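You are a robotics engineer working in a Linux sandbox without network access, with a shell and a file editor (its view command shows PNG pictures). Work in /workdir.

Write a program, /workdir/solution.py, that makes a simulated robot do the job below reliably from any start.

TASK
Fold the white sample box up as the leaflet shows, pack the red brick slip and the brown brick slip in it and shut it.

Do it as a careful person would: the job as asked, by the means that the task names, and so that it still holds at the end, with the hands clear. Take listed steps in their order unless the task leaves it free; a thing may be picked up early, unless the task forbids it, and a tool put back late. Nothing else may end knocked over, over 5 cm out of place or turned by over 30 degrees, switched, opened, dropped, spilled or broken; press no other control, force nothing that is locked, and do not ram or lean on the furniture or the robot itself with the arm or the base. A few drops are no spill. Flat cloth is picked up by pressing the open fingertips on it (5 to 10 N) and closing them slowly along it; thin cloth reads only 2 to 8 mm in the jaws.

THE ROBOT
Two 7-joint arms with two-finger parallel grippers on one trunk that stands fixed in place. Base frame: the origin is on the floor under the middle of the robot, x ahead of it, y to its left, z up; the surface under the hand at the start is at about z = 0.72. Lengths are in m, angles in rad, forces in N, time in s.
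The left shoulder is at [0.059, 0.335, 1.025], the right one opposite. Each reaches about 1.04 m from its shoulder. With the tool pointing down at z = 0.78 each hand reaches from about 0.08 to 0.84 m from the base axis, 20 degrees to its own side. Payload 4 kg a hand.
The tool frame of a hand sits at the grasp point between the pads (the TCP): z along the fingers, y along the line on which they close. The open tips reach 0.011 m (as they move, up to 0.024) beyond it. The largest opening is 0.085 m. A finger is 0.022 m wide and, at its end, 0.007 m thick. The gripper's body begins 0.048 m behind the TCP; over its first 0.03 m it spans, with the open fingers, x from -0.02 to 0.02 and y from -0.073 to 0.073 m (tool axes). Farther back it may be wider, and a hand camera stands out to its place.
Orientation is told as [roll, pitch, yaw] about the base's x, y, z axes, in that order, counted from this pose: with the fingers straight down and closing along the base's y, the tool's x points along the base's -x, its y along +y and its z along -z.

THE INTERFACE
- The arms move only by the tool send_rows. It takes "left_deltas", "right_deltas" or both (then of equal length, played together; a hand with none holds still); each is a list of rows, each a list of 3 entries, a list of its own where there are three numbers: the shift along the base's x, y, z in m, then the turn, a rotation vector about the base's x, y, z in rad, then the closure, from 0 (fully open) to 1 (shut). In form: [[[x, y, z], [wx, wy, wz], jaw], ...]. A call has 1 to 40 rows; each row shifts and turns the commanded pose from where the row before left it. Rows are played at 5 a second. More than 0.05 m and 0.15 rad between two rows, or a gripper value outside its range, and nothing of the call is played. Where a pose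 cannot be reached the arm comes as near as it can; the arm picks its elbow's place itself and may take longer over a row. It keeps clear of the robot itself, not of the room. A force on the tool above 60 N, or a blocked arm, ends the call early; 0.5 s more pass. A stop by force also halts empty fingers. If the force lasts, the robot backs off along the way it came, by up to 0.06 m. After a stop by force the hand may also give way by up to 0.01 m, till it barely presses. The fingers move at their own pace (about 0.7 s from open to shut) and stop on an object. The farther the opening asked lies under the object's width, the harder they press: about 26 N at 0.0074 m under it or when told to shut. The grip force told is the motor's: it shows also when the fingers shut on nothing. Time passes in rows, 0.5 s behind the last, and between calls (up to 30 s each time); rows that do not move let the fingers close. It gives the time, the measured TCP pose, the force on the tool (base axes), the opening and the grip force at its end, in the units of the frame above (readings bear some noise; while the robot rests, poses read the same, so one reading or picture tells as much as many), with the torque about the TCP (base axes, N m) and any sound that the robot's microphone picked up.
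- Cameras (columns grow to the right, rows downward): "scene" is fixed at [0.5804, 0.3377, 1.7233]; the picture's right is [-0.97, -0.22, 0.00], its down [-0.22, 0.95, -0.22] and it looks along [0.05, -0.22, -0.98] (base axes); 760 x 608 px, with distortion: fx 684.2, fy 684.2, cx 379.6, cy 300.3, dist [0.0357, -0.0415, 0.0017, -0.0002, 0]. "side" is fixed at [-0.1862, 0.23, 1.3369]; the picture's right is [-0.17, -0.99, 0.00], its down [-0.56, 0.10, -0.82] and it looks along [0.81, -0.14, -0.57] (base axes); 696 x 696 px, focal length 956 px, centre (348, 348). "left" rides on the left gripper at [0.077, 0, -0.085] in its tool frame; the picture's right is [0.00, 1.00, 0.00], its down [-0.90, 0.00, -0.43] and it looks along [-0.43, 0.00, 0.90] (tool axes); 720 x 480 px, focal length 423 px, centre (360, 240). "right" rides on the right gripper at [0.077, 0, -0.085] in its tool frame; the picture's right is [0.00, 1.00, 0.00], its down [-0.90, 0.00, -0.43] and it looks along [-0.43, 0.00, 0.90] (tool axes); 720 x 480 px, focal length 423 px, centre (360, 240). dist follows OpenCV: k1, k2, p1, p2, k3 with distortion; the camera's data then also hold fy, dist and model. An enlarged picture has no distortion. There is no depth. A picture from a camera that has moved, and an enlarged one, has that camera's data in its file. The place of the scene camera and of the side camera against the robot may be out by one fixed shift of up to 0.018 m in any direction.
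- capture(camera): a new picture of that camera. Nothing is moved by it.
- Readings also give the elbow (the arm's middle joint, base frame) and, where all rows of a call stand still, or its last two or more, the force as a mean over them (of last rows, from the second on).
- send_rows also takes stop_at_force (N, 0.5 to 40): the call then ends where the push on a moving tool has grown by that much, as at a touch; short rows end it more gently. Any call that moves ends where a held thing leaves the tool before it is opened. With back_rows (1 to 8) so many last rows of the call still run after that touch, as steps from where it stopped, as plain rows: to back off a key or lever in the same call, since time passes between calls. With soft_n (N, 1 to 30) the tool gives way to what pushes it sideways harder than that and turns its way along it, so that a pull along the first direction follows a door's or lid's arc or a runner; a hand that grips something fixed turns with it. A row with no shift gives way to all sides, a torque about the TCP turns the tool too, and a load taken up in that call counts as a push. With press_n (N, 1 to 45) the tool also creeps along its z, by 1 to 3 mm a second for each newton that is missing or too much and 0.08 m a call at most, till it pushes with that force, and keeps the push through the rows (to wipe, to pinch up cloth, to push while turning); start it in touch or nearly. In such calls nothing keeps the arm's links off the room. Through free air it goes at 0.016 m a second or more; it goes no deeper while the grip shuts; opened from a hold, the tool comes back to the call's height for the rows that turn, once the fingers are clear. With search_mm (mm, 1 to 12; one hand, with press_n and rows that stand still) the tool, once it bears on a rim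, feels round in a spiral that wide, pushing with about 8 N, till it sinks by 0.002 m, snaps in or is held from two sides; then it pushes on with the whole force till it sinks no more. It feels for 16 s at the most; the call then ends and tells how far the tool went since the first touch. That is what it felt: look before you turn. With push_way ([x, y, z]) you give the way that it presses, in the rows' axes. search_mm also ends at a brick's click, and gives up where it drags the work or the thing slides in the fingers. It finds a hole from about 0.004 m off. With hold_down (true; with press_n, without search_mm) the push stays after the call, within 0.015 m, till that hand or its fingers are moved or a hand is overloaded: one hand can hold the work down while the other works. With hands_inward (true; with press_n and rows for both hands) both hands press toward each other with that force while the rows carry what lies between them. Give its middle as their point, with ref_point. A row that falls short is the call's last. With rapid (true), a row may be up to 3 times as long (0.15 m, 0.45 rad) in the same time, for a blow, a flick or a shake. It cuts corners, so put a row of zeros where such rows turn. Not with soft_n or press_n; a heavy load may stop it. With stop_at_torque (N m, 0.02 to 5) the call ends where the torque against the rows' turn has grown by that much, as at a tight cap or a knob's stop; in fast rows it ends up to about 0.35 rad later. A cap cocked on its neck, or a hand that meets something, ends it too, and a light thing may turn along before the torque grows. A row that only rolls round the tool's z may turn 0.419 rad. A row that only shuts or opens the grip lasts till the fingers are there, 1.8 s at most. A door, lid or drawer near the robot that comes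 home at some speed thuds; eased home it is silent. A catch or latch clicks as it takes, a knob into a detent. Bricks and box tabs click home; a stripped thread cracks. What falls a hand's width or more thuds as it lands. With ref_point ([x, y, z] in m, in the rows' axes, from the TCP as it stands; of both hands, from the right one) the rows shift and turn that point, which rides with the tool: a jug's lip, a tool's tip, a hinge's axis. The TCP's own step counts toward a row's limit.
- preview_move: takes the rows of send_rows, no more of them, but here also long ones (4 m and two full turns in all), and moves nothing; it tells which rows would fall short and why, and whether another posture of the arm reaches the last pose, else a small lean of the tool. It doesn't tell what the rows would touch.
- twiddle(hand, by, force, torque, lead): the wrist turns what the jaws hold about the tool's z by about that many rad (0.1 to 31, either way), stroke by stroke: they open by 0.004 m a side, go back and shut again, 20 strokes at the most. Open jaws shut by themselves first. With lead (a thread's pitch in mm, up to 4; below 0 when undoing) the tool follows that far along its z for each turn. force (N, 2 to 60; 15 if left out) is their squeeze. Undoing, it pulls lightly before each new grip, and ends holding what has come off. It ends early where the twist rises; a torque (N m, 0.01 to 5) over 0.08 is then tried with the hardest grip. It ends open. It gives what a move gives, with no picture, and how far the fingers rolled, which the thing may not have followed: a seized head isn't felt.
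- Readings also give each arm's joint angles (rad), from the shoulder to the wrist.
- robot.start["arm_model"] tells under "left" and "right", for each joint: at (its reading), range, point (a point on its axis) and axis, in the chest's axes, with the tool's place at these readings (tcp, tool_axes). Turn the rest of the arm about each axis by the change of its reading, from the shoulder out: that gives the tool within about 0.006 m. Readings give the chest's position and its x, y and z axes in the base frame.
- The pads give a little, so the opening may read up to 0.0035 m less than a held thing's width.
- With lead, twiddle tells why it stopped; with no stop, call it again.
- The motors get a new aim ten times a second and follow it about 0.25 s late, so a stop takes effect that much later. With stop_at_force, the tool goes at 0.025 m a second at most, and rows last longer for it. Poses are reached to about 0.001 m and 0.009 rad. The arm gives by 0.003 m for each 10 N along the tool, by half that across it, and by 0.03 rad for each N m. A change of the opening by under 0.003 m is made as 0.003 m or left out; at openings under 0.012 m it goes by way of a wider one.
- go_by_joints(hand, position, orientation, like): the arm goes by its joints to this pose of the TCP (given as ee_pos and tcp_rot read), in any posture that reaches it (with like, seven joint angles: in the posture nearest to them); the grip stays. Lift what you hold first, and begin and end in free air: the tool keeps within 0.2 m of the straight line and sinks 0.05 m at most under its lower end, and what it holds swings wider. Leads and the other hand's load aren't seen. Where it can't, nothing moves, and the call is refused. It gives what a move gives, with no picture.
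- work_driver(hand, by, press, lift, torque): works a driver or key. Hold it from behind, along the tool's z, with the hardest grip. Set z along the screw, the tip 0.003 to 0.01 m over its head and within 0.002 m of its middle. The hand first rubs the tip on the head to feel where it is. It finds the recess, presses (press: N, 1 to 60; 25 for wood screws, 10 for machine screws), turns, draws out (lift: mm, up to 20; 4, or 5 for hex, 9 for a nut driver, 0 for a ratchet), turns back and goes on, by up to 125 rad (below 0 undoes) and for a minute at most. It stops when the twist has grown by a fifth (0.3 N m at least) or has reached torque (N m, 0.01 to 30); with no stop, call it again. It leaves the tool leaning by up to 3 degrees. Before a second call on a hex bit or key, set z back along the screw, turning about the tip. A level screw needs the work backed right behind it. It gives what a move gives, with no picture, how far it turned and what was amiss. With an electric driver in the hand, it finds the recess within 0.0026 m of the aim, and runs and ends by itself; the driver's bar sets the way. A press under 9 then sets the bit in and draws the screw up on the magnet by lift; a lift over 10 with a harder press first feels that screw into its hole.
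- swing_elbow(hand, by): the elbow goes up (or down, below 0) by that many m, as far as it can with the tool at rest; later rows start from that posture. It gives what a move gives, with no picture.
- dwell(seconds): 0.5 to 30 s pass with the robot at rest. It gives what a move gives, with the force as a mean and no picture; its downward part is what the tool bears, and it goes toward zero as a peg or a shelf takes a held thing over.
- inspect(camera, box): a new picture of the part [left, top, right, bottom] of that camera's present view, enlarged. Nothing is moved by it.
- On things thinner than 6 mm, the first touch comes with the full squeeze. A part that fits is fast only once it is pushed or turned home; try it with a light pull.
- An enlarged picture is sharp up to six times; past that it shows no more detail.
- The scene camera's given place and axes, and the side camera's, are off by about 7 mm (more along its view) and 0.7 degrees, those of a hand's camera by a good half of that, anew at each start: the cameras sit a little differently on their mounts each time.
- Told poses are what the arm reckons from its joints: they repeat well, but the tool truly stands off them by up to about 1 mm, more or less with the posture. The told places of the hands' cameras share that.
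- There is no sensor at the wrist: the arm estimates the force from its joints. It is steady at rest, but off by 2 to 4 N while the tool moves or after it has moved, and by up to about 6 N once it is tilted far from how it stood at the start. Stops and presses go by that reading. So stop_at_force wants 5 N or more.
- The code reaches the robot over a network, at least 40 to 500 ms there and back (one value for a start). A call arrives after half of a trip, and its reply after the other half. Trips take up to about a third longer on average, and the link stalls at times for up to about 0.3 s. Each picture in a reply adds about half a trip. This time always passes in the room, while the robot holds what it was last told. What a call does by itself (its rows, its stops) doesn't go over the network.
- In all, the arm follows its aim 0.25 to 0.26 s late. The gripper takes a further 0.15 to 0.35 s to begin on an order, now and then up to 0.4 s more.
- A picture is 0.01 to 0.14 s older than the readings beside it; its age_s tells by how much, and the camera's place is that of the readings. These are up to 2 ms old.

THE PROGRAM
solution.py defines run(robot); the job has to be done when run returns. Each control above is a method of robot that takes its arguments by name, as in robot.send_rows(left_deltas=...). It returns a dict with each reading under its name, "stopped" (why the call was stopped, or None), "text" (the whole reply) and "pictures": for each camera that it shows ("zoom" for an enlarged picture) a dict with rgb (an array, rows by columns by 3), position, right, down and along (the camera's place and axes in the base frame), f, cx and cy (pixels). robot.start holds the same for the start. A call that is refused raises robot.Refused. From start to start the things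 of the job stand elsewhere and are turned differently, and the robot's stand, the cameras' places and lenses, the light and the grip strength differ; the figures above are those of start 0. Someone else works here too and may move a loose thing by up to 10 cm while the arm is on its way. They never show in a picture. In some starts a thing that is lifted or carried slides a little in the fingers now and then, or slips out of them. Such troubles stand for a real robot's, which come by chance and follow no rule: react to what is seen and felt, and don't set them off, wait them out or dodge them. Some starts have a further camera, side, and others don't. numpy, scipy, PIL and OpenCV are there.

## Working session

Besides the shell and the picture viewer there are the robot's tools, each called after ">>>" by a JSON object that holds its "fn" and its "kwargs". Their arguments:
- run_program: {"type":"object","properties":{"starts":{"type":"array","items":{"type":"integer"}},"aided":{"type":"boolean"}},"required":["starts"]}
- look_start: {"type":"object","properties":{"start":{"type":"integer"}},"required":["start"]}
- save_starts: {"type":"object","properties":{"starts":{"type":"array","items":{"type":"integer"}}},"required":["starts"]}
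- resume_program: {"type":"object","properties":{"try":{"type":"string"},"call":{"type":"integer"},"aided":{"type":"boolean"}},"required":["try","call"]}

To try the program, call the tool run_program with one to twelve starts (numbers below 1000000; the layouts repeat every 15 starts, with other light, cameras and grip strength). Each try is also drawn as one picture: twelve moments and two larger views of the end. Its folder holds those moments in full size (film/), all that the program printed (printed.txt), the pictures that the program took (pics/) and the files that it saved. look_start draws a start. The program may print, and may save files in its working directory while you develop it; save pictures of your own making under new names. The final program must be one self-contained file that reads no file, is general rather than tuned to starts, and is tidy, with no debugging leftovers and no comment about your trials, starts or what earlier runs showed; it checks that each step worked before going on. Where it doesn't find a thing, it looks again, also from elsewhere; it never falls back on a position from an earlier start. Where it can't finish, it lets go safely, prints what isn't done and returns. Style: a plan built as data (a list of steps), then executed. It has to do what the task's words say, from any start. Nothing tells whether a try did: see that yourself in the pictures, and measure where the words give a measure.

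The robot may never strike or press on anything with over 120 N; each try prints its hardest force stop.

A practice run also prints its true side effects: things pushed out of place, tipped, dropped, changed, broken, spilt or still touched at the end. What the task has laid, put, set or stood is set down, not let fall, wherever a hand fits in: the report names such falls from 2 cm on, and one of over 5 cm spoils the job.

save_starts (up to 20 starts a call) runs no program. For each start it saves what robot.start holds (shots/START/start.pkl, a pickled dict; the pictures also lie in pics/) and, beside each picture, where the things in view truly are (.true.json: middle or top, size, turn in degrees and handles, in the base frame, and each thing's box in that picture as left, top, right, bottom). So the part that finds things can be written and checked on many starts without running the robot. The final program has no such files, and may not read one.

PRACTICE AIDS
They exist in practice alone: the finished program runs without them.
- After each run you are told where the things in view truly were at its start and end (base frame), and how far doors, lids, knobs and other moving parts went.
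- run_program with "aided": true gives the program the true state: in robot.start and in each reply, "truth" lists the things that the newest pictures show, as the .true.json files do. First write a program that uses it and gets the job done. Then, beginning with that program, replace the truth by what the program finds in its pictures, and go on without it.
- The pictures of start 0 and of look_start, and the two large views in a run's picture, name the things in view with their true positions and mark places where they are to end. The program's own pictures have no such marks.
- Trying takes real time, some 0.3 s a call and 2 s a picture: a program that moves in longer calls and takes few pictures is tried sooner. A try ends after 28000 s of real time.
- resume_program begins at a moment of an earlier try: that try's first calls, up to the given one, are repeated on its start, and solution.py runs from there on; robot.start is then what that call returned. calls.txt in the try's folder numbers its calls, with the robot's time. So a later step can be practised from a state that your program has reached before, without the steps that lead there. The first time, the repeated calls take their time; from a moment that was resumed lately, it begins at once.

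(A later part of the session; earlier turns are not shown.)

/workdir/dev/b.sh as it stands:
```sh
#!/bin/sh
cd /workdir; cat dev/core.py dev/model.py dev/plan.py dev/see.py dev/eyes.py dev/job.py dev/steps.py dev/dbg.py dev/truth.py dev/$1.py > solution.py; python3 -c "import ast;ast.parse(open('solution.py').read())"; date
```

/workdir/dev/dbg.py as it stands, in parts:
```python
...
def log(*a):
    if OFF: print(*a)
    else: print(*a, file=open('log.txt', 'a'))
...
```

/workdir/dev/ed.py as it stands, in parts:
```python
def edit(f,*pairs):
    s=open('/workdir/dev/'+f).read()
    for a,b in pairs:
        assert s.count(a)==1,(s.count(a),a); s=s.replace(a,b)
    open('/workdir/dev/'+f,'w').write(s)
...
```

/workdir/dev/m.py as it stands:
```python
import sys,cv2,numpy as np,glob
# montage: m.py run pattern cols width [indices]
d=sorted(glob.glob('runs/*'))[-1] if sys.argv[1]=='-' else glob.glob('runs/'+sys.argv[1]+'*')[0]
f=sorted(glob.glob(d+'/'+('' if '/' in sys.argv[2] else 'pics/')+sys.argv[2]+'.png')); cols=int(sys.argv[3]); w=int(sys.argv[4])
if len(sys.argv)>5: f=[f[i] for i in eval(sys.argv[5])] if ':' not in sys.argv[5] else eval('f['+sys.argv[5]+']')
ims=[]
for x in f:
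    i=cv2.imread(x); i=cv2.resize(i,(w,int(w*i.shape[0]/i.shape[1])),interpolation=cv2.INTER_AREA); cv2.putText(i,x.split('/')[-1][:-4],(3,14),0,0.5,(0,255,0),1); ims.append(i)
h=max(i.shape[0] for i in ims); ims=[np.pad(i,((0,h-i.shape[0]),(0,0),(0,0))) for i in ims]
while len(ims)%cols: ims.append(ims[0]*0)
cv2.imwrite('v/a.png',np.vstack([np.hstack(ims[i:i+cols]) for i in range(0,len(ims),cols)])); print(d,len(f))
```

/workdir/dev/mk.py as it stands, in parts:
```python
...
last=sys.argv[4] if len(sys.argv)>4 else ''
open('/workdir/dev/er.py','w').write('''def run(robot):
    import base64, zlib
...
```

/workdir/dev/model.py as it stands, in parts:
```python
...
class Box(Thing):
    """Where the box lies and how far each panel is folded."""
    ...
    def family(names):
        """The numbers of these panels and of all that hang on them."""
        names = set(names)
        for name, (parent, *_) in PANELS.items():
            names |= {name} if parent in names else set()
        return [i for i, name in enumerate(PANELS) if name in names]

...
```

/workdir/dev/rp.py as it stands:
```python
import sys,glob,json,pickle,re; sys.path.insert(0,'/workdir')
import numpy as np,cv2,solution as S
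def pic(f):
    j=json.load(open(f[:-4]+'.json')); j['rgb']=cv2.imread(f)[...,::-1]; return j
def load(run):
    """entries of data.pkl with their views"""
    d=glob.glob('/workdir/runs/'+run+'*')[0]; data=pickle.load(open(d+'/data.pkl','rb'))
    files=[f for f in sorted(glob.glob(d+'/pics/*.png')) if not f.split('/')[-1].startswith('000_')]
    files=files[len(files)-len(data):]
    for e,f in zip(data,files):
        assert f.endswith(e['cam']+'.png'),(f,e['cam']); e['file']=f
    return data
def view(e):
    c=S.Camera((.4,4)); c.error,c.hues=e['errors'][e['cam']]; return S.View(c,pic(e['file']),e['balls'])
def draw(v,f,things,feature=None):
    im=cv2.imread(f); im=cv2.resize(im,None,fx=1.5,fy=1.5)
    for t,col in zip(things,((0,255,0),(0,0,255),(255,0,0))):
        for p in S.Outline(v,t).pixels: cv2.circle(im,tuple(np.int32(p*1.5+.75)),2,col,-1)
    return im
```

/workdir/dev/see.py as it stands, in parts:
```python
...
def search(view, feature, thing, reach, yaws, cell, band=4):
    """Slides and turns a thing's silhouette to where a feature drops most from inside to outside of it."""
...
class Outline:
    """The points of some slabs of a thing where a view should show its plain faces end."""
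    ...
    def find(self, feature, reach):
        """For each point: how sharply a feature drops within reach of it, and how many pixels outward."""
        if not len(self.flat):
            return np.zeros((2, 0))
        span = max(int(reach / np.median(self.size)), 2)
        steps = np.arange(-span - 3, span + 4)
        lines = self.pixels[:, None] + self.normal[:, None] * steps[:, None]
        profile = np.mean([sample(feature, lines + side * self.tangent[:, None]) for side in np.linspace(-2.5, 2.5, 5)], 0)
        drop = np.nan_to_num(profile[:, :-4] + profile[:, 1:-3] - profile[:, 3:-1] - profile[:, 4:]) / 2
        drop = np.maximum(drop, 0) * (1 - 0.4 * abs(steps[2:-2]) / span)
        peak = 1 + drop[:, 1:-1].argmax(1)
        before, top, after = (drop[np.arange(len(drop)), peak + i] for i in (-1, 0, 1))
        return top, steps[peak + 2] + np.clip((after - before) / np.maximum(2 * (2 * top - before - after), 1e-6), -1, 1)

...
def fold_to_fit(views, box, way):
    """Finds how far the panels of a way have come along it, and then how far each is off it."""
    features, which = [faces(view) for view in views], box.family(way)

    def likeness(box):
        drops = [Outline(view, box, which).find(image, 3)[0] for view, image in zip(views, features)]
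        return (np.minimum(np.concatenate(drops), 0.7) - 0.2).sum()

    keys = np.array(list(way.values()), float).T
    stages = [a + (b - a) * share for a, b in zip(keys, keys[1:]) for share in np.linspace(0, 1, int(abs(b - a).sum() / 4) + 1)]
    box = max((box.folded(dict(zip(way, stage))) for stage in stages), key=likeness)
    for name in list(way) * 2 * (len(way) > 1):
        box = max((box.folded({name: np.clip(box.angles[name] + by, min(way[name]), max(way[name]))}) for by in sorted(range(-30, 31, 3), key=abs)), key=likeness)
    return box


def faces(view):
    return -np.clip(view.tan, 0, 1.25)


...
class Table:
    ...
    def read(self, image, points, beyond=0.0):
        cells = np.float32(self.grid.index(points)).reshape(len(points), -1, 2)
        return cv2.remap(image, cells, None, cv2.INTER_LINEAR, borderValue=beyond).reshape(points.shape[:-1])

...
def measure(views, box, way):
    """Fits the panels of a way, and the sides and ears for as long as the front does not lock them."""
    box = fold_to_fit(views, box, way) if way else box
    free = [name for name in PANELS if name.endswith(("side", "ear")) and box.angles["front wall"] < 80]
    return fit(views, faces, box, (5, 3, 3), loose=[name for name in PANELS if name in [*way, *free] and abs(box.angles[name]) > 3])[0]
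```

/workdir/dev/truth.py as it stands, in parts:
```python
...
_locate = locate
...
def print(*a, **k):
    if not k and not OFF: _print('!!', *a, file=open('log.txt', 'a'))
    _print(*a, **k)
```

View /workdir/v/a.png

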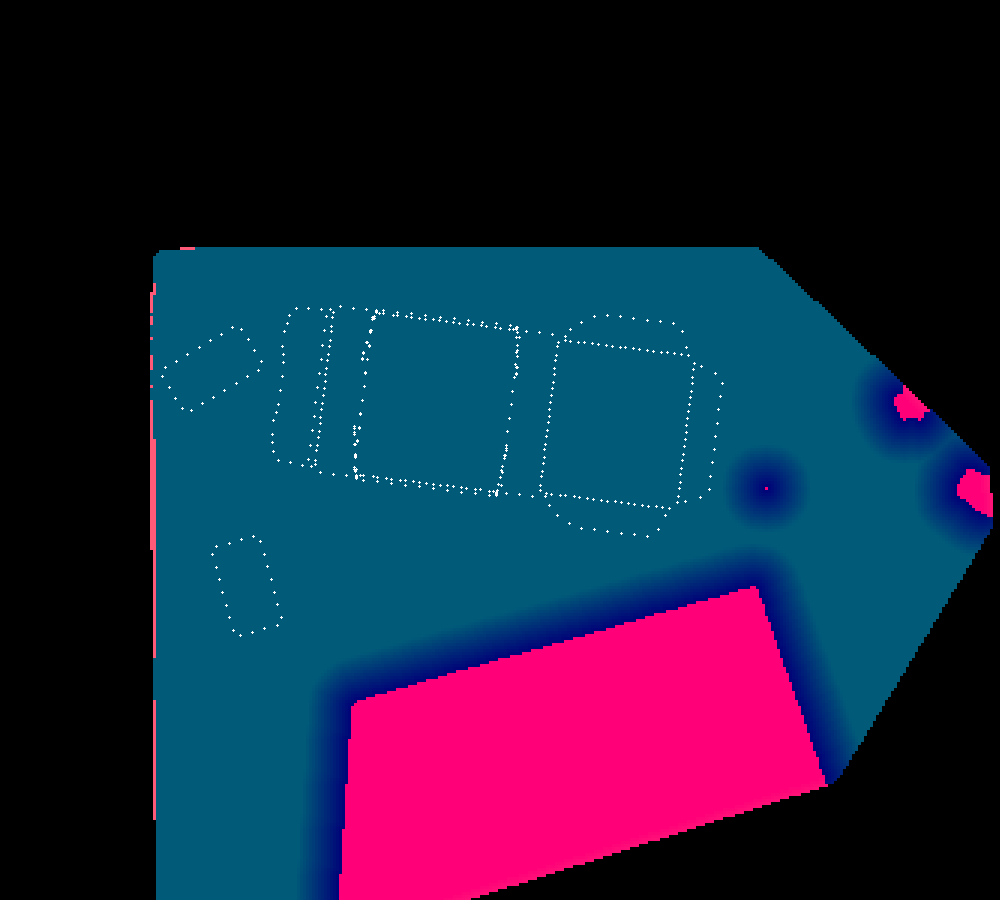

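```bash
cd /workdir; grep -n "!!" runs/066_start*/log.txt | grep -v start238; n=$(grep -n "!!" runs/066_start264/log.txt | head -1 | cut -d: -f1); sed -n "$((n-12)),$((n+16))p" runs/066_start264/log.txt | cut -c1-220; python3 - <<'E'
import re,glob,numpy as np
out=[]
for f in glob.glob('/workdir/runs/06[0-9]_start*/log.txt'):
    L=[l for l in open(f) if l.startswith(' #')]
    for a,b in zip(L,L[1:]):
        if 'approach' in b and 'travel' in a:
            A=[eval(x) for x in re.findall(r'F(\[.*?\])',a)];B=[eval(x) for x in re.findall(r'F(\[.*?\])',b)]
            for i in(0,1): out.append((B[i][2]-A[i][2],np.linalg.norm(np.subtract(B[i],A[i])),f[14:26],b[:90]))
out.sort(reverse=True); print(len(out))
for o in out[:12]: print(o)
E
```

```text
runs/066_start120/log.txt:255:!! left: []
runs/066_start139/log.txt:258:!! left: []
runs/066_start156/log.txt:272:!! left: []
runs/066_start175/log.txt:273:!! left: []
runs/066_start192/log.txt:270:!! left: []
runs/066_start209/log.txt:267:!! left: []
runs/066_start213/log.txt:297:!! left: []
runs/066_start264/log.txt:155:!! pack the red slip: stopped in row 9 (left hand): the held thing left the tool; the commanded pose is now the measured one
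runs/066_start264/log.txt:295:!! left: []
  [139] left hand out of reach, approached as far as the arm can: row 1
  [140] right hand out of reach, approached as far as the arm can: row 1
 ~ locate look good 176 bad 8 shift 1.3
LOOK t=289 box[608,89,-47] err[0.3,0.5] 0.1 rs=88+0 ls=88+0 rfe=90+0 lfe=90+0 fw=89+1 wt=79+2 iw=100+0 red[-102,-207] e1 brown[114,-211] e0
== pack the red slip (call 142)
  choose grasp left [388,22,724,0,0,40] [592,114,723,0,0,43]
 #143 t=294 travel:937 l[-103,-208,94] F[-1,1,1] w66 r[196,-346,290] F[2,-1,1] w0 room 74 
 #145 t=295 grasp:1433 l[-101,-207,32] F[0,0,0] w67 r[195,-346,290] F[1,-1,1] w0  
 #146 t=297 lower:213 l[-101,-206,3] F[0,0,1] w66 r[195,-346,290] F[1,-1,1] w0  
 #147 t=299 grasp:1435 l[-101,-207,0] F[1,1,-0] w50 r[195,-346,290] F[1,-1,1] w0  
  [148] stopped in row 9 (left hand): the held thing left the tool; the commanded pose is now the measured one
 #148 t=301 carry:1445 l[-71,-114,48] F[0,0,1] w38 r[195,-346,290] F[-1,-1,1] w0  
!! pack the red slip: stopped in row 9 (left hand): the held thing left the tool; the commanded pose is now the measured one
 #149 t=302 let_go:1651 l[-71,-114,48] F[0,0,-1] w50 r[195,-346,290] F[-1,-1,1] w0  
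 #150 t=304 let_go:1652 l[-71,-114,110] F[-1,1,0] w50 r[195,-346,290] F[-1,-1,1] w0  
 #151 t=307 travel:937 l[-70,123,210] F[-1,1,0] w0 r[50,-115,211] F[1,-1,0] w0 room 74 
 ~ locate look good 326 bad 22 shift 0.4
LOOK t=307 box[608,89,-47] err[-0.1,0.4] -0.1  brown[114,-209] e2
== pack the red slip (call 153)
 #154 t=311 travel:937 l[-447,240,299] F[1,0,1] w0 r[197,-344,289] F[0,-1,1] w0 room 82 
  choose grasp left [442,50,724,0,0,-140] [591,115,723,0,0,-137]
 #156 t=316 travel:937 l[-84,-148,93] F[-1,2,0] w66 r[198,-345,289] F[2,-2,0] w0 room 89 
  [157] left hand out of reach, approached as far as the arm can: row 1
 #159 t=320 grasp:1433 l[-84,-152,32] F[-1,1,1] w66 r[198,-344,289] F[1,-2,0] w0  
  [160] stopped in row 5 (left hand): the force on the tool changed by as much as was asked; the commanded pose now lies on the row's line, as far along as the tool got
 #160 t=321 lower:213 l[-82,-150,21] F[1,1,2] w66 r[198,-345,289] F[1,-2,-1] w0  
  [161] stopped in row 3 (left hand): the force on the tool changed by as much as was asked; the commanded pose now lies on the row's line, as far along as the tool got
 #161 t=323 lower:213 l[-83,-150,20] F[0,1,4] w67 r[198,-344,289] F[1,-2,-0] w0  
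 #162 t=324 let_go:1651 l[-84,-151,20] F[1,1,3] w80 r[198,-344,289] F[1,-2,-1] w0  
640
(8, np.float64(8.54400374531753), '066_start238', ' #91 t=191 approach:1077 l[-1,-174,15] F[1,-2,8] w0 r[-1,58,19] F[-2,-2,1] w0  \n')
(4, np.float64(4.58257569495584), '063_start1/l', ' #210 t=443 approach:1047 l[29,272,18] F[-2,2,4] w0 r[-45,-75,56] F[2,-2,-1] w0  \n')
(4, np.float64(4.242640687119285), '063_start1/l', ' #35 t=67 approach:1047 l[-24,0,22] F[0,0,2] w0 r[140,1,12] F[2,0,1] w0  \n')
(4, np.float64(4.123105625617661), '066_start120', ' #46 t=94 approach:1077 l[120,57,52] F[0,-1,-0] w0 r[-25,-20,21] F[0,1,2] w0  \n')
(4, np.float64(4.123105625617661), '064_start52/', ' #196 t=390 approach:1058 l[1,299,13] F[-1,0,-0] w0 r[0,136,18] F[0,0,0] w0  \n')
(3, np.float64(4.358898943540674), '060_start2/l', ' #52 t=109 approach:1039 l[-24,21,19] F[0,1,5] w0 r[119,-57,50] F[0,0,0] w0 \n')
(3, np.float64(3.7416573867739413), '066_start264', ' #53 t=96 approach:1077 l[-25,1,22] F[-1,2,1] w0 r[140,0,15] F[1,-1,2] w0  \n')
(3, np.float64(3.7416573867739413), '064_start52/', ' #221 t=435 approach:1058 l[29,273,17] F[-2,-2,-0] w0 r[-46,-75,57] F[-1,0,-0] w0  \n')
(3, np.float64(3.7416573867739413), '063_start1/l', ' #48 t=96 approach:1047 l[-25,-20,17] F[-1,1,2] w0 r[115,63,49] F[2,1,1] w0  \n')
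(3, np.float64(3.3166247903554), '063_start2/l', ' #213 t=469 approach:1047 l[-21,251,43] F[1,0,5] w52 r[26,-6,38] F[0,1,0] w0  \n')
(3, np.float64(3.1622776601683795), '066_start264', ' #210 t=408 approach:1077 l[-26,191,18] F[0,0,0] w0 r[125,189,16] F[1,-1,3] w0  \n')
(3, np.float64(3.1622776601683795), '064_start86/', ' #163 t=347 approach:1058 l[37,6,57] F[0,0,3] w15 r[429,-269,291] F[-1,-2,0] w0  \n')
```

```bash
cd /workdir; n=$(grep -n "!!" runs/066_start264/log.txt | head -1 | cut -d: -f1); sed -n "$((n+16)),$((n+50))p" runs/066_start264/log.txt | cut -c1-200;  python3 - <<'E'
import sys; sys.path.insert(0,'/workdir/dev')
from rp import *
d=load('066_start264'); fs=[]
for e in d:
    if 140<e['call']<185: print(e['call'],e['file'][-14:],e['by'][:2],{k:v for k,v in e['slips']['red'].items() if k in('centre','yaw','tilt')}); fs.append(e['file'])
ims=[cv2.resize(cv2.imread(f),(480,320)) for f in fs[2:11]]
for i,f in zip(ims,fs[2:]): cv2.putText(i,f[-14:],(3,14),0,0.5,(0,255,0),1)
cv2.imwrite('/workdir/v/a.png',np.vstack([np.hstack(ims[i:i+3]) for i in (0,3,6)]))
E
```

```text
 #162 t=324 let_go:1651 l[-84,-151,20] F[1,1,3] w80 r[198,-344,289] F[1,-2,-1] w0  
 #163 t=326 let_go:1652 l[-83,-151,90] F[0,1,1] w79 r[198,-344,289] F[0,-1,-0] w0  
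 #164 t=330 travel:937 l[-448,240,300] F[1,0,1] w0 r[197,-345,290] F[0,0,1] w0 room 80 
  choose grasp left [386,76,724,0,0,-138] [591,115,723,0,0,-137]
 #166 t=334 travel:937 l[-142,-173,94] F[0,0,2] w66 r[197,-345,290] F[0,-1,2] w0 room 89 
 #168 t=335 grasp:1433 l[-142,-175,32] F[2,2,0] w66 r[197,-345,290] F[1,-1,1] w0  
 #169 t=337 lower:213 l[-141,-175,4] F[0,1,1] w66 r[197,-345,290] F[1,0,1] w0  
 #170 t=339 grasp:1435 l[-142,-175,1] F[0,0,1] w50 r[197,-345,290] F[0,0,1] w0  
 #171 t=342 carry:1445 l[-31,6,48] F[-1,2,-2] w50 r[197,-345,291] F[0,-2,1] w0  
 ~ locate has_moved good 149 bad 25 shift 1.1
  [174] stopped in row 10 (left hand): the force on the tool changed by as much as was asked; the commanded pose now lies on the row's line, as far along as the tool got
 #174 t=346 lower:213 l[-30,6,4] F[-1,1,2] w50 r[197,-345,290] F[0,-2,1] w0  
 #175 t=348 carry:1454 l[-31,5,58] F[0,2,0] w57 r[197,-345,290] F[0,-2,1] w0  
 #176 t=351 travel:937 l[-153,35,210] F[0,1,0] w0 r[51,-114,210] F[1,-1,1] w0 room 88 
 ~ locate look good 333 bad 10 shift 0.6
LOOK t=351 box[608,89,-47] err[0.1,-0.1] -0.1  brown[114,-209] e2 red[-30,7] e1
== push the red slip aside (call 178)
  choose push_aside left [638,64,730,0,0,-137] [634,68,730,0,0,-137]
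 #179 t=355 travel:937 l[39,5,95] F[0,0,0] w15 r[197,-344,290] F[2,-1,1] w0 room 89 
 ~ locate has_moved good 96 bad 15 shift 2.8
 #181 t=356 approach:1077 l[38,5,54] F[0,2,-0] w15 r[197,-345,290] F[2,-1,1] w0  
 #182 t=360 push_aside:1472 l[33,5,55] F[0,1,-0] w50 r[197,-345,290] F[2,-1,1] w0  X=606
 #183 t=362 travel:937 l[-153,34,210] F[1,1,0] w0 r[50,-113,209] F[0,-2,1] w0 room 89 
 ~ locate look good 339 bad 10 shift 2.3
LOOK t=362 box[606,91,-47] err[0.8,-0.8] -0.4  brown[118,-208] e0 red[-31,7] e2
== pack the brown slip (call 185)
  choose grasp left [532,-138,724,0,0,-160] [630,71,723,0,0,-137]
 #186 t=366 travel:937 l[117,-208,94] F[1,2,2] w67 r[177,-442,101] F[0,-1,1] w0 room 43 
 #188 t=367 grasp:1433 l[120,-210,31] F[0,0,2] w67 r[177,-442,101] F[0,-1,1] w0  
 #189 t=369 lower:213 l[119,-211,3] F[1,1,2] w67 r[177,-442,101] F[0,-1,1] w0  
 #190 t=371 grasp:1435 l[119,-211,1] F[0,1,3] w50 r[177,-442,101] F[0,-1,1] w0  
 #191 t=374 carry:1445 l[30,4,48] F[-1,0,-1] w50 r[177,-442,101] F[0,-1,1] w0  
 ~ locate has_moved good 135 bad 25 shift 0.6
 #194 t=378 lower:213 l[29,5,4] F[-2,0,8] w50 r[177,-442,101] F[0,-2,1] w0  Y=92
 #195 t=380 carry:1454 l[29,4,53] F[0,-1,-1] w57 r[177,-442,101] F[0,-2,1] w0  
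141 s/170_left.png ['overlook', 'look'] {'centre': [0.388, 0.021, 0.73], 'yaw': -139.0, 'tilt': 0}
142 /171_right.png ['overlook', 'look'] {'centre': [0.388, 0.021, 0.73], 'yaw': -139.0, 'tilt': 0}
144 s/173_left.png ['grasp', 'carry'] {'centre': [0.388, 0.021, 0.73], 'yaw': -139.0, 'tilt': 0}
152 s/182_left.png ['overlook', 'look'] {'centre': [0.44, 0.048, 0.73], 'yaw': -139.0, 'tilt': 0}
153 /183_right.png ['overlook', 'look'] {'centre': [0.44, 0.048, 0.73], 'yaw': -139.0, 'tilt': 0}
155 /185_scene.png ['wide_views', '<genexpr>'] {'centre': [0.44, 0.048, 0.73], 'yaw': -139.0, 'tilt': 0}
158 s/188_left.png ['grasp', 'carry'] {'centre': [0.44, 0.048, 0.73], 'yaw': -139.0, 'tilt': 0}
165 /196_scene.png ['wide_views', '<genexpr>'] {'centre': [0.385, 0.075, 0.73], 'yaw': -138.0, 'tilt': 0}
167 s/198_left.png ['grasp', 'carry'] {'centre': [0.385, 0.075, 0.73], 'yaw': -138.0, 'tilt': 0}
172 s/203_left.png ['has_moved', 'carry'] {'centre': [0.592, 0.116, 0.777], 'yaw': -138.0, 'tilt': 0}
173 /204_scene.png ['has_moved', 'carry'] {'centre': [0.592, 0.117, 0.777], 'yaw': -138.0, 'tilt': 0}
177 s/208_left.png ['overlook', 'look'] {'centre': [0.592, 0.116, 0.733], 'yaw': -138.0, 'tilt': 0}
178 /209_right.png ['overlook', 'look'] {'centre': [0.592, 0.116, 0.733], 'yaw': -138.0, 'tilt': 0}
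180 s/211_left.png ['has_moved', 'approach'] {'centre': [0.592, 0.116, 0.733], 'yaw': -138.0, 'tilt': 0}
184 s/216_left.png ['overlook', 'look'] {'centre': [0.589, 0.119, 0.733], 'yaw': -137.0, 'tilt': 0}
```

View /workdir/v/a.png

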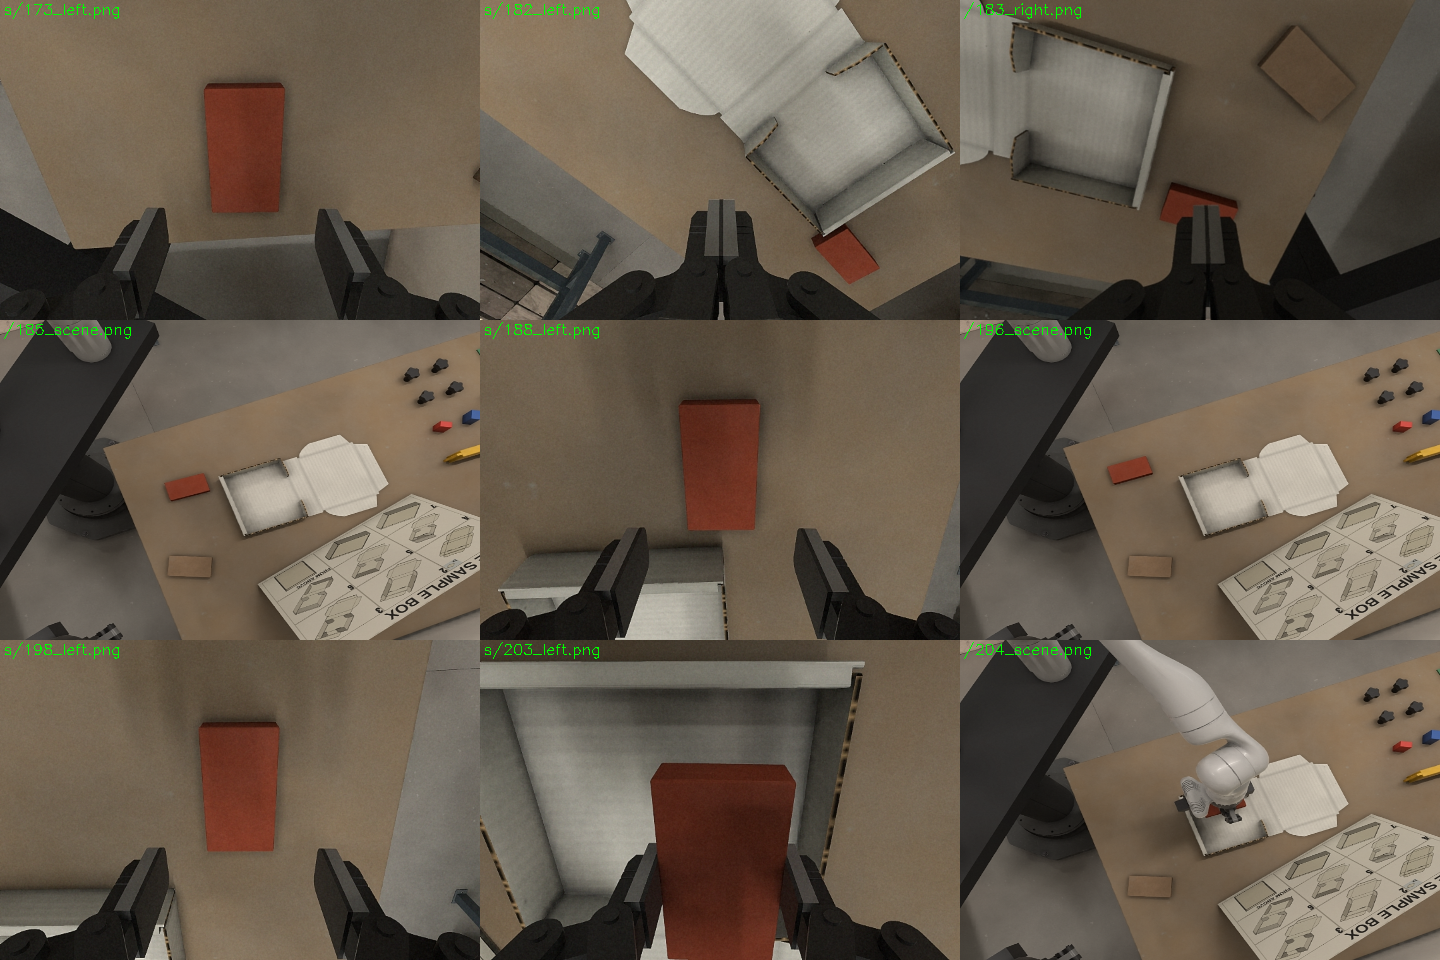

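```bash
cd /workdir/dev; for f in core model plan see eyes job steps; do cp $f.py ${f}_066.bak; done; cat ed.py; cat > /tmp/e.py <<'E'
import sys; sys.path.insert(0,'/workdir/dev')
from ed import *
edit('see.py',('''        """For each point: how sharply a feature drops within reach of it, and how many pixels outward."""''',
'''        """For each point: how sharply a feature drops within reach of it (below 0: bare table), and how many pixels outward."""'''),
('''        return top, steps[peak + 2] + np.clip((after - before) / np.maximum(2 * (2 * top - before - after), 1e-6), -1, 1)''',
'''        offset = steps[peak + 2] + np.clip((after - before) / np.maximum(2 * (2 * top - before - after), 1e-6), -1, 1)
        return np.where(profile.max(1) < -0.6, -0.5, top), offset'''))
E
python3 /tmp/e.py; cd ..; dev/b.sh e2; cat > dev/reg.py <<'E'
# regression of measure() on recorded looks: reg.py runs...
import sys,time,glob; sys.path.insert(0,'/workdir/dev')
from rp import *
S.OFF=True
for run in sys.argv[1:]:
    d=load(run); out=[]
    for i,e in enumerate(d[:-1]):
        if e['by'][:2]==['overlook','look'] and e['cam']=='left' and e['way'] and e['truth']:
            vs=[view(x) for x in d[i:i+2]]; b=S.Box(*e['belief']); way=e['way']
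            b,good,bad=S._locate(vs,b,way); m=S.measure(vs,b,way); T=d[i+1]['truth'][2]
            if 'lid' in way: out.append('lid %.0f+%.0f/%.0f+%.0f'%(m.angles['back wall'],m.angles['lid'],T['back wall'],T['lid']))
            elif 'wall top' in way: out.append('fw%+.0f in%+.0f'%(m.angles['front wall']-T['front wall'],m.angles['wall top']+m.angles['inner wall']-T['wall top']-T['inner wall']))
            else: k=list(way)[0]; out.append('%+.0f'%(m.angles[k]-T[k]))
    print(run,*out,flush=True)
E
export OMP_NUM_THREADS=1; (timeout 560 python3 dev/reg.py 066_start241 066_start120 066_start139 066_start156 066_start175 > /tmp/a1 2>&1 &) ; timeout 560 python3 dev/reg.py 066_start192 066_start209 066_start213 066_start264 066_start238 > /tmp/a2 2>&1; sleep 10; cat /tmp/a1 /tmp/a2
```

```text
def edit(f,*pairs):
    s=open('/workdir/dev/'+f).read()
    for a,b in pairs:
        assert s.count(a)==1,(s.count(a),a); s=s.replace(a,b)
    open('/workdir/dev/'+f,'w').write(s)
def between(f,a,b,new):
    s=open('/workdir/dev/'+f).read(); i=s.index(a); j=s.index(b,i) if b else len(s)
    open('/workdir/dev/'+f,'w').write(s[:i]+new+s[j:])
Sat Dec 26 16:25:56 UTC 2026
066_start241 -1 +0 -4 +2 +1 -0 fw-8 in+2 fw-3 in-42 -1 +2 +1 lid 10+3/10+4 lid 93+73/90+92 lid 88+96/88+94
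066_start120 +0 +0 -1 +1 +1 -1 fw-1 in+1 fw-1 in+2 +1 +0 +0 lid 11+3/13+0 lid 90+87/90+92
066_start139 +1 +0 +1 +1 +1 +0 fw+0 in+1 fw+1 in+2 +0 +2 +3 lid 13+0/13+0 lid 87+87/87+93
066_start156 -1 +0 -1 +1 -1 -2 fw-1 in+1 fw-0 in+1 -1 +0 -1 lid 13+0/13+0 lid 88+85/87+94
066_start192 +0 -1 -6 -1 +1 +1 fw-6 in+2 fw-1 in+1 +1 +2 -5 lid 12+0/12+0 lid 93+85/90+91
066_start209 -0 -1 -1 +1 +2 -1 fw-0 in+1 fw-1 in-8 +1 +0 +0 lid 13+0/13+0 lid 90+92/90+92
066_start213 -1 -0 +0 -3 +0 +1 -1 fw-5 in-0 fw-1 in-12 +0 -2 +1 -3 lid 13+0/12+1 lid 92+86/90+92
066_start264 -0 +0 -1 +1 +1 -1 fw-1 in+2 fw+1 in+3 -1 +1 -3 lid 13+0/12+1 lid 94+83/90+92
066_start238 -0 -0 +0 +0 -0 -0 fw-5 in+3 fw+1 in-54
```

```bash
cd /workdir/dev; cat > /tmp/e.py <<'E'
import sys; sys.path.insert(0,'/workdir/dev')
from ed import *
edit('see.py',('''    features, which = [faces(view) for view in views], box.family(way)
''','''    features = [faces(view) for view in views]
'''),('Outline(view, box, which).find(image, 3)[0]','Outline(view, box).find(image, 3)[0]'))
E
python3 /tmp/e.py; cd ..; dev/b.sh e2; export OMP_NUM_THREADS=1; (time timeout 570 python3 dev/reg.py 066_start241 066_start120 066_start139 066_start156 066_start175 > /tmp/a1 2>&1 &) ; timeout 570 python3 dev/reg.py 066_start192 066_start209 066_start213 066_start264 066_start238 > /tmp/a2 2>&1; sleep 5; cat /tmp/a1 /tmp/a2
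```

```text
066_start241 -1 +0 -4 +2 +1 -0 fw-8 in+2 fw-3 in-11 -1 +2 +1 lid 8+6/10+4 lid 93+73/90+92 lid 88+96/88+94
066_start120 +0 +0 -1 +1 +1 -1 fw-1 in+1 fw-1 in+2 +1 +0 +0 lid 11+3/13+0 lid 90+87/90+92
066_start139 +1 +0 +1 +1 +1 +0 fw+0 in+1 fw+1 in+2 +0 +2 +3 lid 10+3/13+0 lid 87+87/87+93
066_start156 -1 +0 -1 +1 -1 -2 fw-1 in+1 fw-0 in+1 -1 +0 -1 lid 13+0/13+0 lid 88+85/87+94
066_start175 -0 +0 -2 +1 -1 -0 fw-5 in+3 fw-0 in-38 +1 +2 +1 lid 13+0/10+4 lid 88+92/51+44 lid 52+45/51+44 lid 52+45/51+44 lid 92+85/90+92
066_start192 +0 -1 -6 -1 +1 -5 fw-6 in+2 fw-1 in+1 +1 +2 -5 lid 9+3/12+0 lid 93+85/90+91
066_start209 -0 -1 -1 +1 +2 -1 fw-0 in+1 fw-1 in-5 +1 +0 +0 lid 13+0/13+0 lid 90+92/90+92
066_start213 -1 -0 +0 -3 +0 +1 -1 fw-5 in-0 fw-1 in-3 +0 -8 +1 -3 lid 13+0/12+1 lid 92+86/90+92
066_start264 -0 +0 -1 +1 +1 -1 fw-1 in+2 fw+1 in+3 -1 +1 -3 lid 13+0/12+1 lid 90+91/90+92
066_start238 -0 -0 +0 +0 -0 -0 fw-5 in+3 fw+1 in-49
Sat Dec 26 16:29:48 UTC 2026
```

```bash
cd /workdir; n=$(grep -n "== crease the back" runs/066_start175/log.txt | head -1 | cut -d: -f1); sed -n "$n,\$p" runs/066_start175/log.txt | cut -c1-190; python3 dev/m.py 066_start175 "*" 4 390 "-12:"
```

```text
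== crease the back wall (call 204)
  share left [-20,251,9] [-7,5,-58] hold [31,-8,28] [0,-22,-60] room 37
 #205 t=421 travel:937 l[-20,250,99] F[0,-1,-0] w52 r[31,-8,95] F[1,0,0] w0 room 95 
  [206] left hand out of reach, approached as far as the arm can: row 1
 ~ locate has_moved good 228 bad 39 shift 1.5
 #209 t=424 approach:1077 l[-20,250,43] F[1,0,-0] w52 r[31,-9,40] F[0,0,1] w0  
 #210 t=426 take_hold:1120 l[-20,250,9] F[1,1,-1] w52 r[31,-8,27] F[-1,1,20] w0  
 #211 t=427 crease_back:1574 l[-20,251,11] F[-1,1,1] w3 r[31,-8,27] F[-1,1,21] w0  lf=94
 #212 t=432 crease_back:1575 l[-20,243,55] F[0,1,1] w3 r[31,-8,27] F[-1,1,21] w0  bw=10 lid=6
 #213 t=434 crease_back:1577 l[-27,229,97] F[-1,0,1] w50 r[31,-8,27] F[-1,1,20] w0  lf=67
 #214 t=435 release:1127 l[-27,229,97] F[-1,-1,0] w50 r[31,-8,40] F[1,1,-0] w0  
 #215 t=438 travel:937 l[-106,145,210] F[0,0,-1] w0 r[74,-38,210] F[-1,0,-0] w0 room 72 
 ~ locate look good 217 bad 43 shift 0.9
LOOK t=438 box[399,12,-58] err[1.3,-1.3] -0.1 wt=86-13 iw=93-25 bw=10+3 lid=4-4 red[-35,6] e2 brown[32,2] e4
== shut the lid (call 217)
  share left [30,258,16] [1,1,32] hold [-45,-74,45] [-36,7,26] room 35
 #218 t=444 travel:937 l[30,272,95] F[0,0,-1] w0 r[-45,-75,136] F[-1,1,1] w0 room 106 
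 ~ locate has_moved good 150 bad 14 shift 1.6
 #221 t=446 approach:1077 l[31,272,17] F[-1,0,1] w0 r[-45,-74,57] F[-1,0,0] w0  
 #222 t=447 take_hold:1120 l[30,272,15] F[2,-2,-0] w0 r[-45,-74,42] F[-1,0,12] w0  
 #224 t=457 shut_lid:1627 l[29,24,65] F[-2,0,9] w0 r[-45,-75,42] F[-1,-1,13] w0  rbe=90 bw=90 lid=69
 #225 t=459 shut_lid:1628 l[29,23,63] F[0,1,3] w0 r[-45,-77,42] F[0,-4,13] w0  lf=91
 #226 t=460 shut_lid:1629 l[29,20,56] F[-5,8,18] w0 r[-45,-76,42] F[0,-4,13] w0  lid=76 lf=96
 #227 t=462 shut_lid:1634 l[30,20,56] F[-3,6,15] w0 r[-45,-147,103] F[-2,2,-1] w0  lbe=91 lf=93 Y=10 A=-59
 #228 t=464 shut_lid:1636 l[34,-4,56] F[-2,13,30] w0 r[-45,-147,103] F[-2,2,-1] w0  rbe=96 lbe=96 X=382 Y=-5
 #229 t=467 shut_lid:1637 l[34,-4,64] F[0,1,-1] w0 r[-45,-147,103] F[-2,2,-1] w0  rbe=89 lbe=89 lid=72 lf=67 X=378 Y=-7
 #230 t=468 shut_lid:1638 l[34,-5,123] F[1,0,-1] w0 r[-45,-147,103] F[-2,2,-1] w0  bw=74 lid=58
 #231 t=472 travel:937 l[-107,131,210] F[-1,-1,-2] w0 r[138,49,210] F[0,0,1] w0 room 61 rbe=86 lbe=86 bw=51 lid=44
  [232] right hand out of reach, approached as far as the arm can: row 1
 ~ locate look good 101 bad 110 shift 29.4
 #235 t=481 travel:937 l[-440,370,300] F[-1,0,-1] w0 r[303,-82,291] F[-1,0,-0] w0 room 81 
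 #237 t=486 travel:937 l[-105,130,210] F[0,-1,1] w0 r[138,50,209] F[0,0,-0] w0 room 89 
 ~ locate look good 112 bad 110 shift 29.0
 #240 t=494 travel:937 l[-441,370,299] F[1,-1,-2] w0 r[303,-82,290] F[-1,1,1] w0 room 82 
  [241] left hand out of reach, approached as far as the arm can: row 1
 #243 t=500 travel:937 l[-106,131,211] F[0,0,0] w0 r[137,49,210] F[0,0,-0] w0 room 89 
 ~ locate look good 97 bad 107 shift 28.9
LOOK t=500 box[378,-7,-60] err[2.3,-1.4] 0.6 rbe=86-6 wt=86-13 iw=93-25 bw=51+1 lid=44+1 lf=67+23 red[-42,33] e26 brown[25,30] e25
== shut the lid (call 245)
  share right [30,98,139] [8,-12,31] hold [-45,-74,44] [-28,-7,-151] room 52
 #246 t=512 travel:937 l[-46,-74,94] F[-1,0,1] w0 r[30,113,179] F[0,0,-1] w0 room 34 
 ~ locate has_moved good 141 bad 69 shift 1.4
 #249 t=514 approach:1077 l[-45,-73,55] F[-2,0,-0] w0 r[30,113,140] F[0,0,-0] w0  
 #250 t=515 take_hold:1120 l[-46,-72,42] F[-1,-2,17] w0 r[30,112,140] F[0,0,-1] w0  
 #251 t=519 shut_lid:1627 l[-45,-74,42] F[-1,-3,17] w0 r[29,24,66] F[1,0,7] w0  rbe=89 lbe=89 bw=84 lid=76
 #252 t=520 shut_lid:1628 l[-45,-76,42] F[0,-4,18] w0 r[30,24,64] F[0,2,5] w0  lf=86
 #253 t=522 shut_lid:1629 l[-45,-76,42] F[-1,-4,18] w0 r[30,14,51] F[-1,3,2] w0  bw=91 lid=82 lf=97
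 #254 t=524 shut_lid:1634 l[-45,-146,103] F[-1,0,-1] w0 r[29,13,50] F[-1,0,1] w0  lid=85 lf=94
 #255 t=526 shut_lid:1636 l[-45,-146,102] F[-1,0,-1] w0 r[30,-15,40] F[0,1,2] w0  lid=92 lf=89
 #256 t=528 shut_lid:1637 l[-45,-146,102] F[-1,1,-1] w0 r[29,-16,48] F[1,0,-1] w0  
 #257 t=529 shut_lid:1638 l[-45,-146,102] F[-1,0,-1] w0 r[29,-16,107] F[-1,1,-0] w0  
  [258] left hand out of reach, approached as far as the arm can: row 1
  [259] right hand out of reach, approached as far as the arm can: row 1
 #260 t=536 travel:937 l[-63,205,211] F[1,-2,-0] w0 r[153,79,210] F[-1,0,-0] w0 room 44 
 ~ locate look good 119 bad 72 shift 2.2
LOOK t=536 box[378,-7,-60] err[2.5,-1.9] 0.3 rbe=90-10 lbe=90-4 wt=86-13 iw=93-25 bw=90+2 lid=92-7 lf=89+1 red[-42,33] e26 brown[25,31] e25
!! left: []
runs/066_start175 12
```

View /workdir/v/a.png

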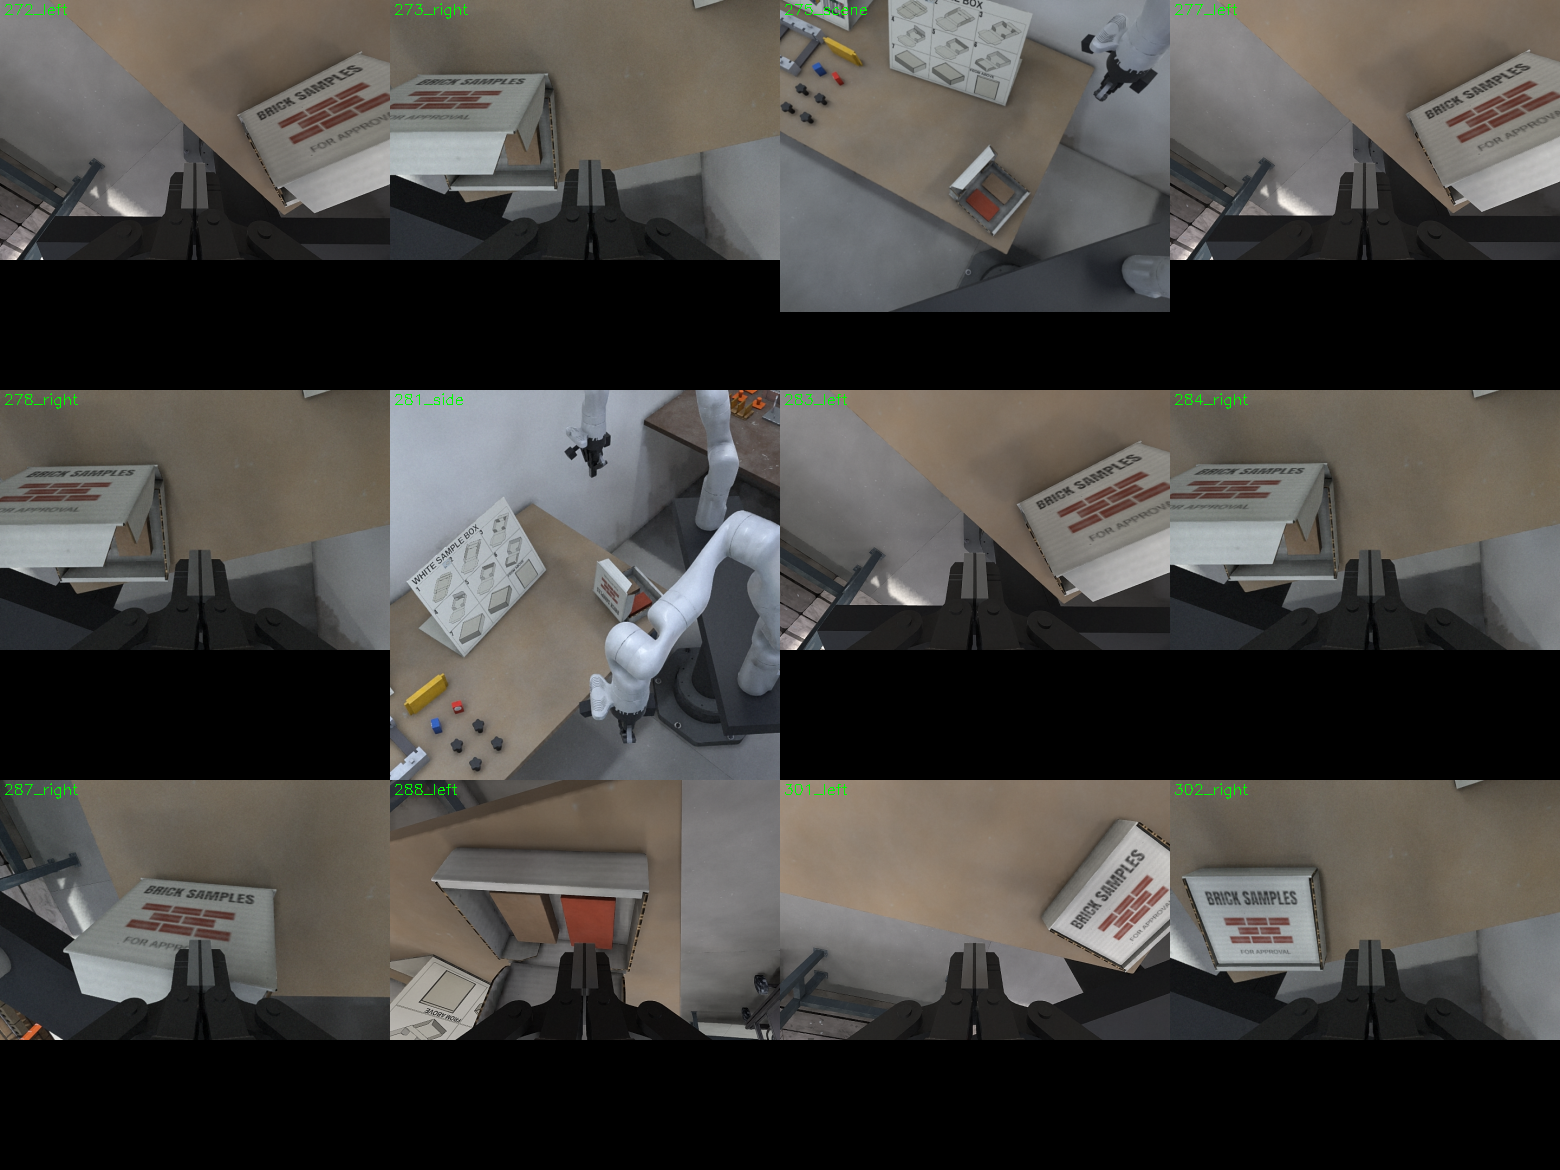

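```bash
cd /workdir; python3 - <<'E'
import re,glob
for f in sorted(glob.glob('/workdir/runs/06[2-9]_start*/log.txt')):
    L=open(f).read().split('\n'); err=''
    for i,l in enumerate(L):
        if l.startswith('LOOK'): err=re.search(r'err\S+ \S+',l).group(0) if 'err' in l else ''
        if 'take_hold' in l and i+3<len(L) and any('shut_lid' in x for x in L[i+1:i+3]):
            M=[x for x in L[i+1:i+7] if 'shut_lid' in x]
            if len(M)>=3: print(f[14:26],err,'|',re.sub(r'.*shut_lid:\d+ | w0','',M[1]),'|',re.sub(r'.*shut_lid:\d+ | w0','',M[2]))
E
```

```text
062_start4/l  | l[30,23,64] F[0,2,4] r[-45,-76,43] F[1,-7,16]   | l[30,16,51] F[2,4,5] r[-45,-76,43] F[1,-7,16]  
062_start4/l  | l[-45,-73,43] F[1,1,18] r[30,24,64] F[0,-2,2]   | l[-45,-73,43] F[1,0,18] r[31,14,50] F[0,-2,1]  
063_start1/l err[-1.0,-0.7] -0.0 | l[29,24,63] F[-2,2,6] r[-45,-77,41] F[2,-6,14]  lid=70 lf=92 | l[29,13,50] F[1,2,4] r[-45,-77,42] F[2,-6,14]  lid=83 lf=95
063_start1/l err[-2.1,-0.7] -0.3 | l[-45,-75,42] F[1,-1,22] r[31,22,62] F[2,1,1]   | l[-45,-75,42] F[1,-1,22] r[31,12,48] F[1,-1,2]  
063_start2/l err[-1.7,1.3] 0.3 | l[30,23,63] F[-1,4,5] r[-45,-76,42] F[-1,-4,18]  lid=70 lf=96 | l[30,14,51] F[-1,2,6] r[-45,-76,42] F[-1,-4,19]  lid=82 lf=102
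063_start8/l err[0.7,-0.1] 0.4 | l[-31,24,64] F[1,2,6] r[45,-77,43] F[1,-4,16]  lf=91 | l[-31,14,51] F[2,3,4] r[45,-77,43] F[1,-4,16]  lid=82 lf=96
064_start103 err[0.2,0.1] 0.1 | l[-31,24,64] F[1,1,6] r[45,-76,42] F[2,-5,22]  lf=96 | l[-30,16,52] F[1,4,5] r[45,-76,42] F[2,-4,21]  lid=81 lf=103
064_start18/ err[-1.4,-0.1] -0.1 | l[-30,23,62] F[-2,2,5] r[45,-76,43] F[-2,-4,16]  lid=71 lf=92 | l[-30,13,49] F[-1,4,3] r[45,-76,43] F[-2,-4,16]  lid=84 lf=96
064_start35/ err[1.2,0.8] -0.0 | l[30,24,63] F[-2,2,6] r[-45,-76,43] F[2,-7,15]  lf=94 | l[31,16,51] F[1,4,7] r[-45,-76,43] F[2,-7,15]  lid=82 lf=100
064_start52/ err[-0.3,1.4] 0.3 | l[30,24,63] F[-1,1,5] r[-45,-77,42] F[1,-5,12]  lid=69 lf=94 | l[30,15,51] F[-2,5,6] r[-45,-77,42] F[1,-4,12]  lid=82 lf=100
064_start69/ err[0.1,2.9] 0.4 | l[30,24,64] F[0,4,3] r[-45,-77,43] F[1,-5,19]  lid=69 lf=98 | l[30,16,53] F[-3,7,6] r[-45,-77,43] F[1,-5,19]  lid=80 lf=106
064_start86/ err[-2.0,0.3] -0.6 | l[31,23,62] F[1,0,3] r[-46,-77,41] F[-2,-8,15]  lid=71 lf=98 | l[30,16,51] F[-1,4,6] r[-46,-77,41] F[-2,-8,15]  lid=82 lf=104
066_start120 err[1.8,2.0] 0.5 | l[-32,24,64] F[1,4,4] r[45,-77,42] F[0,-5,16]  lid=68 lf=96 | l[-31,15,51] F[2,5,4] r[45,-77,42] F[0,-4,16]  lid=82 lf=103
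066_start139 err[0.6,1.1] -0.1 | l[-30,24,65] F[0,5,6] r[45,-76,42] F[-3,-4,16]  lf=94 | l[-30,15,51] F[1,6,6] r[45,-76,42] F[-3,-4,17]  lid=81 lf=103
066_start156 err[-1.5,0.5] -0.8 | l[30,24,63] F[0,3,5] r[-45,-76,42] F[2,-6,17]  lid=69 lf=96 | l[30,15,51] F[0,5,7] r[-45,-76,42] F[2,-6,17]  lid=82 lf=103
066_start175 err[1.3,-1.3] -0.1 | l[29,23,63] F[0,1,3] r[-45,-77,42] F[0,-4,13]  lf=91 | l[29,20,56] F[-5,8,18] r[-45,-76,42] F[0,-4,13]  lid=76 lf=96
066_start175 err[2.3,-1.4] 0.6 | l[-45,-76,42] F[0,-4,18] r[30,24,64] F[0,2,5]  lf=86 | l[-45,-76,42] F[-1,-4,18] r[30,14,51] F[-1,3,2]  bw=91 lid=82 lf=97
066_start192 err[1.3,-1.3] 0.4 | l[-30,23,64] F[1,0,5] r[45,-77,42] F[-3,-8,18]  lf=90 | l[-31,12,49] F[2,-2,1] r[45,-77,43] F[-3,-8,18]  lid=84 lf=95
066_start209 err[0.0,1.9] -0.1 | l[-31,23,64] F[-1,3,6] r[45,-76,42] F[-3,-5,18]  lid=68 lf=97 | l[-30,16,52] F[0,4,8] r[45,-76,42] F[-3,-5,18]  lid=81 lf=105
066_start213 err[0.9,0.4] -0.5 | l[-31,25,64] F[-2,4,6] r[45,-76,42] F[-1,-7,17]  lf=92 | l[-30,16,50] F[0,7,6] r[45,-76,42] F[0,-7,17]  lid=83 lf=97
066_start241 err[2.5,-2.0] 0.8 | l[29,23,62] F[0,1,4] r[-45,-76,42] F[1,-4,10]  lid=72 lf=93 Y=-42 | l[29,12,47] F[1,1,2] r[-45,-76,42] F[1,-3,10]  lid=85
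066_start241 err[2.8,-0.1] 0.6 | l[-45,-74,42] F[0,-1,19] r[30,23,64] F[0,1,2]   | l[-45,-74,42] F[0,-1,19] r[30,13,50] F[0,2,1]  
066_start264 err[-0.1,-0.1] -0.2 | l[30,24,63] F[0,3,5] r[-45,-76,43] F[1,-7,18]  lf=95 | l[30,16,50] F[-1,5,6] r[-45,-76,43] F[1,-6,17]  lid=82 lf=99
```

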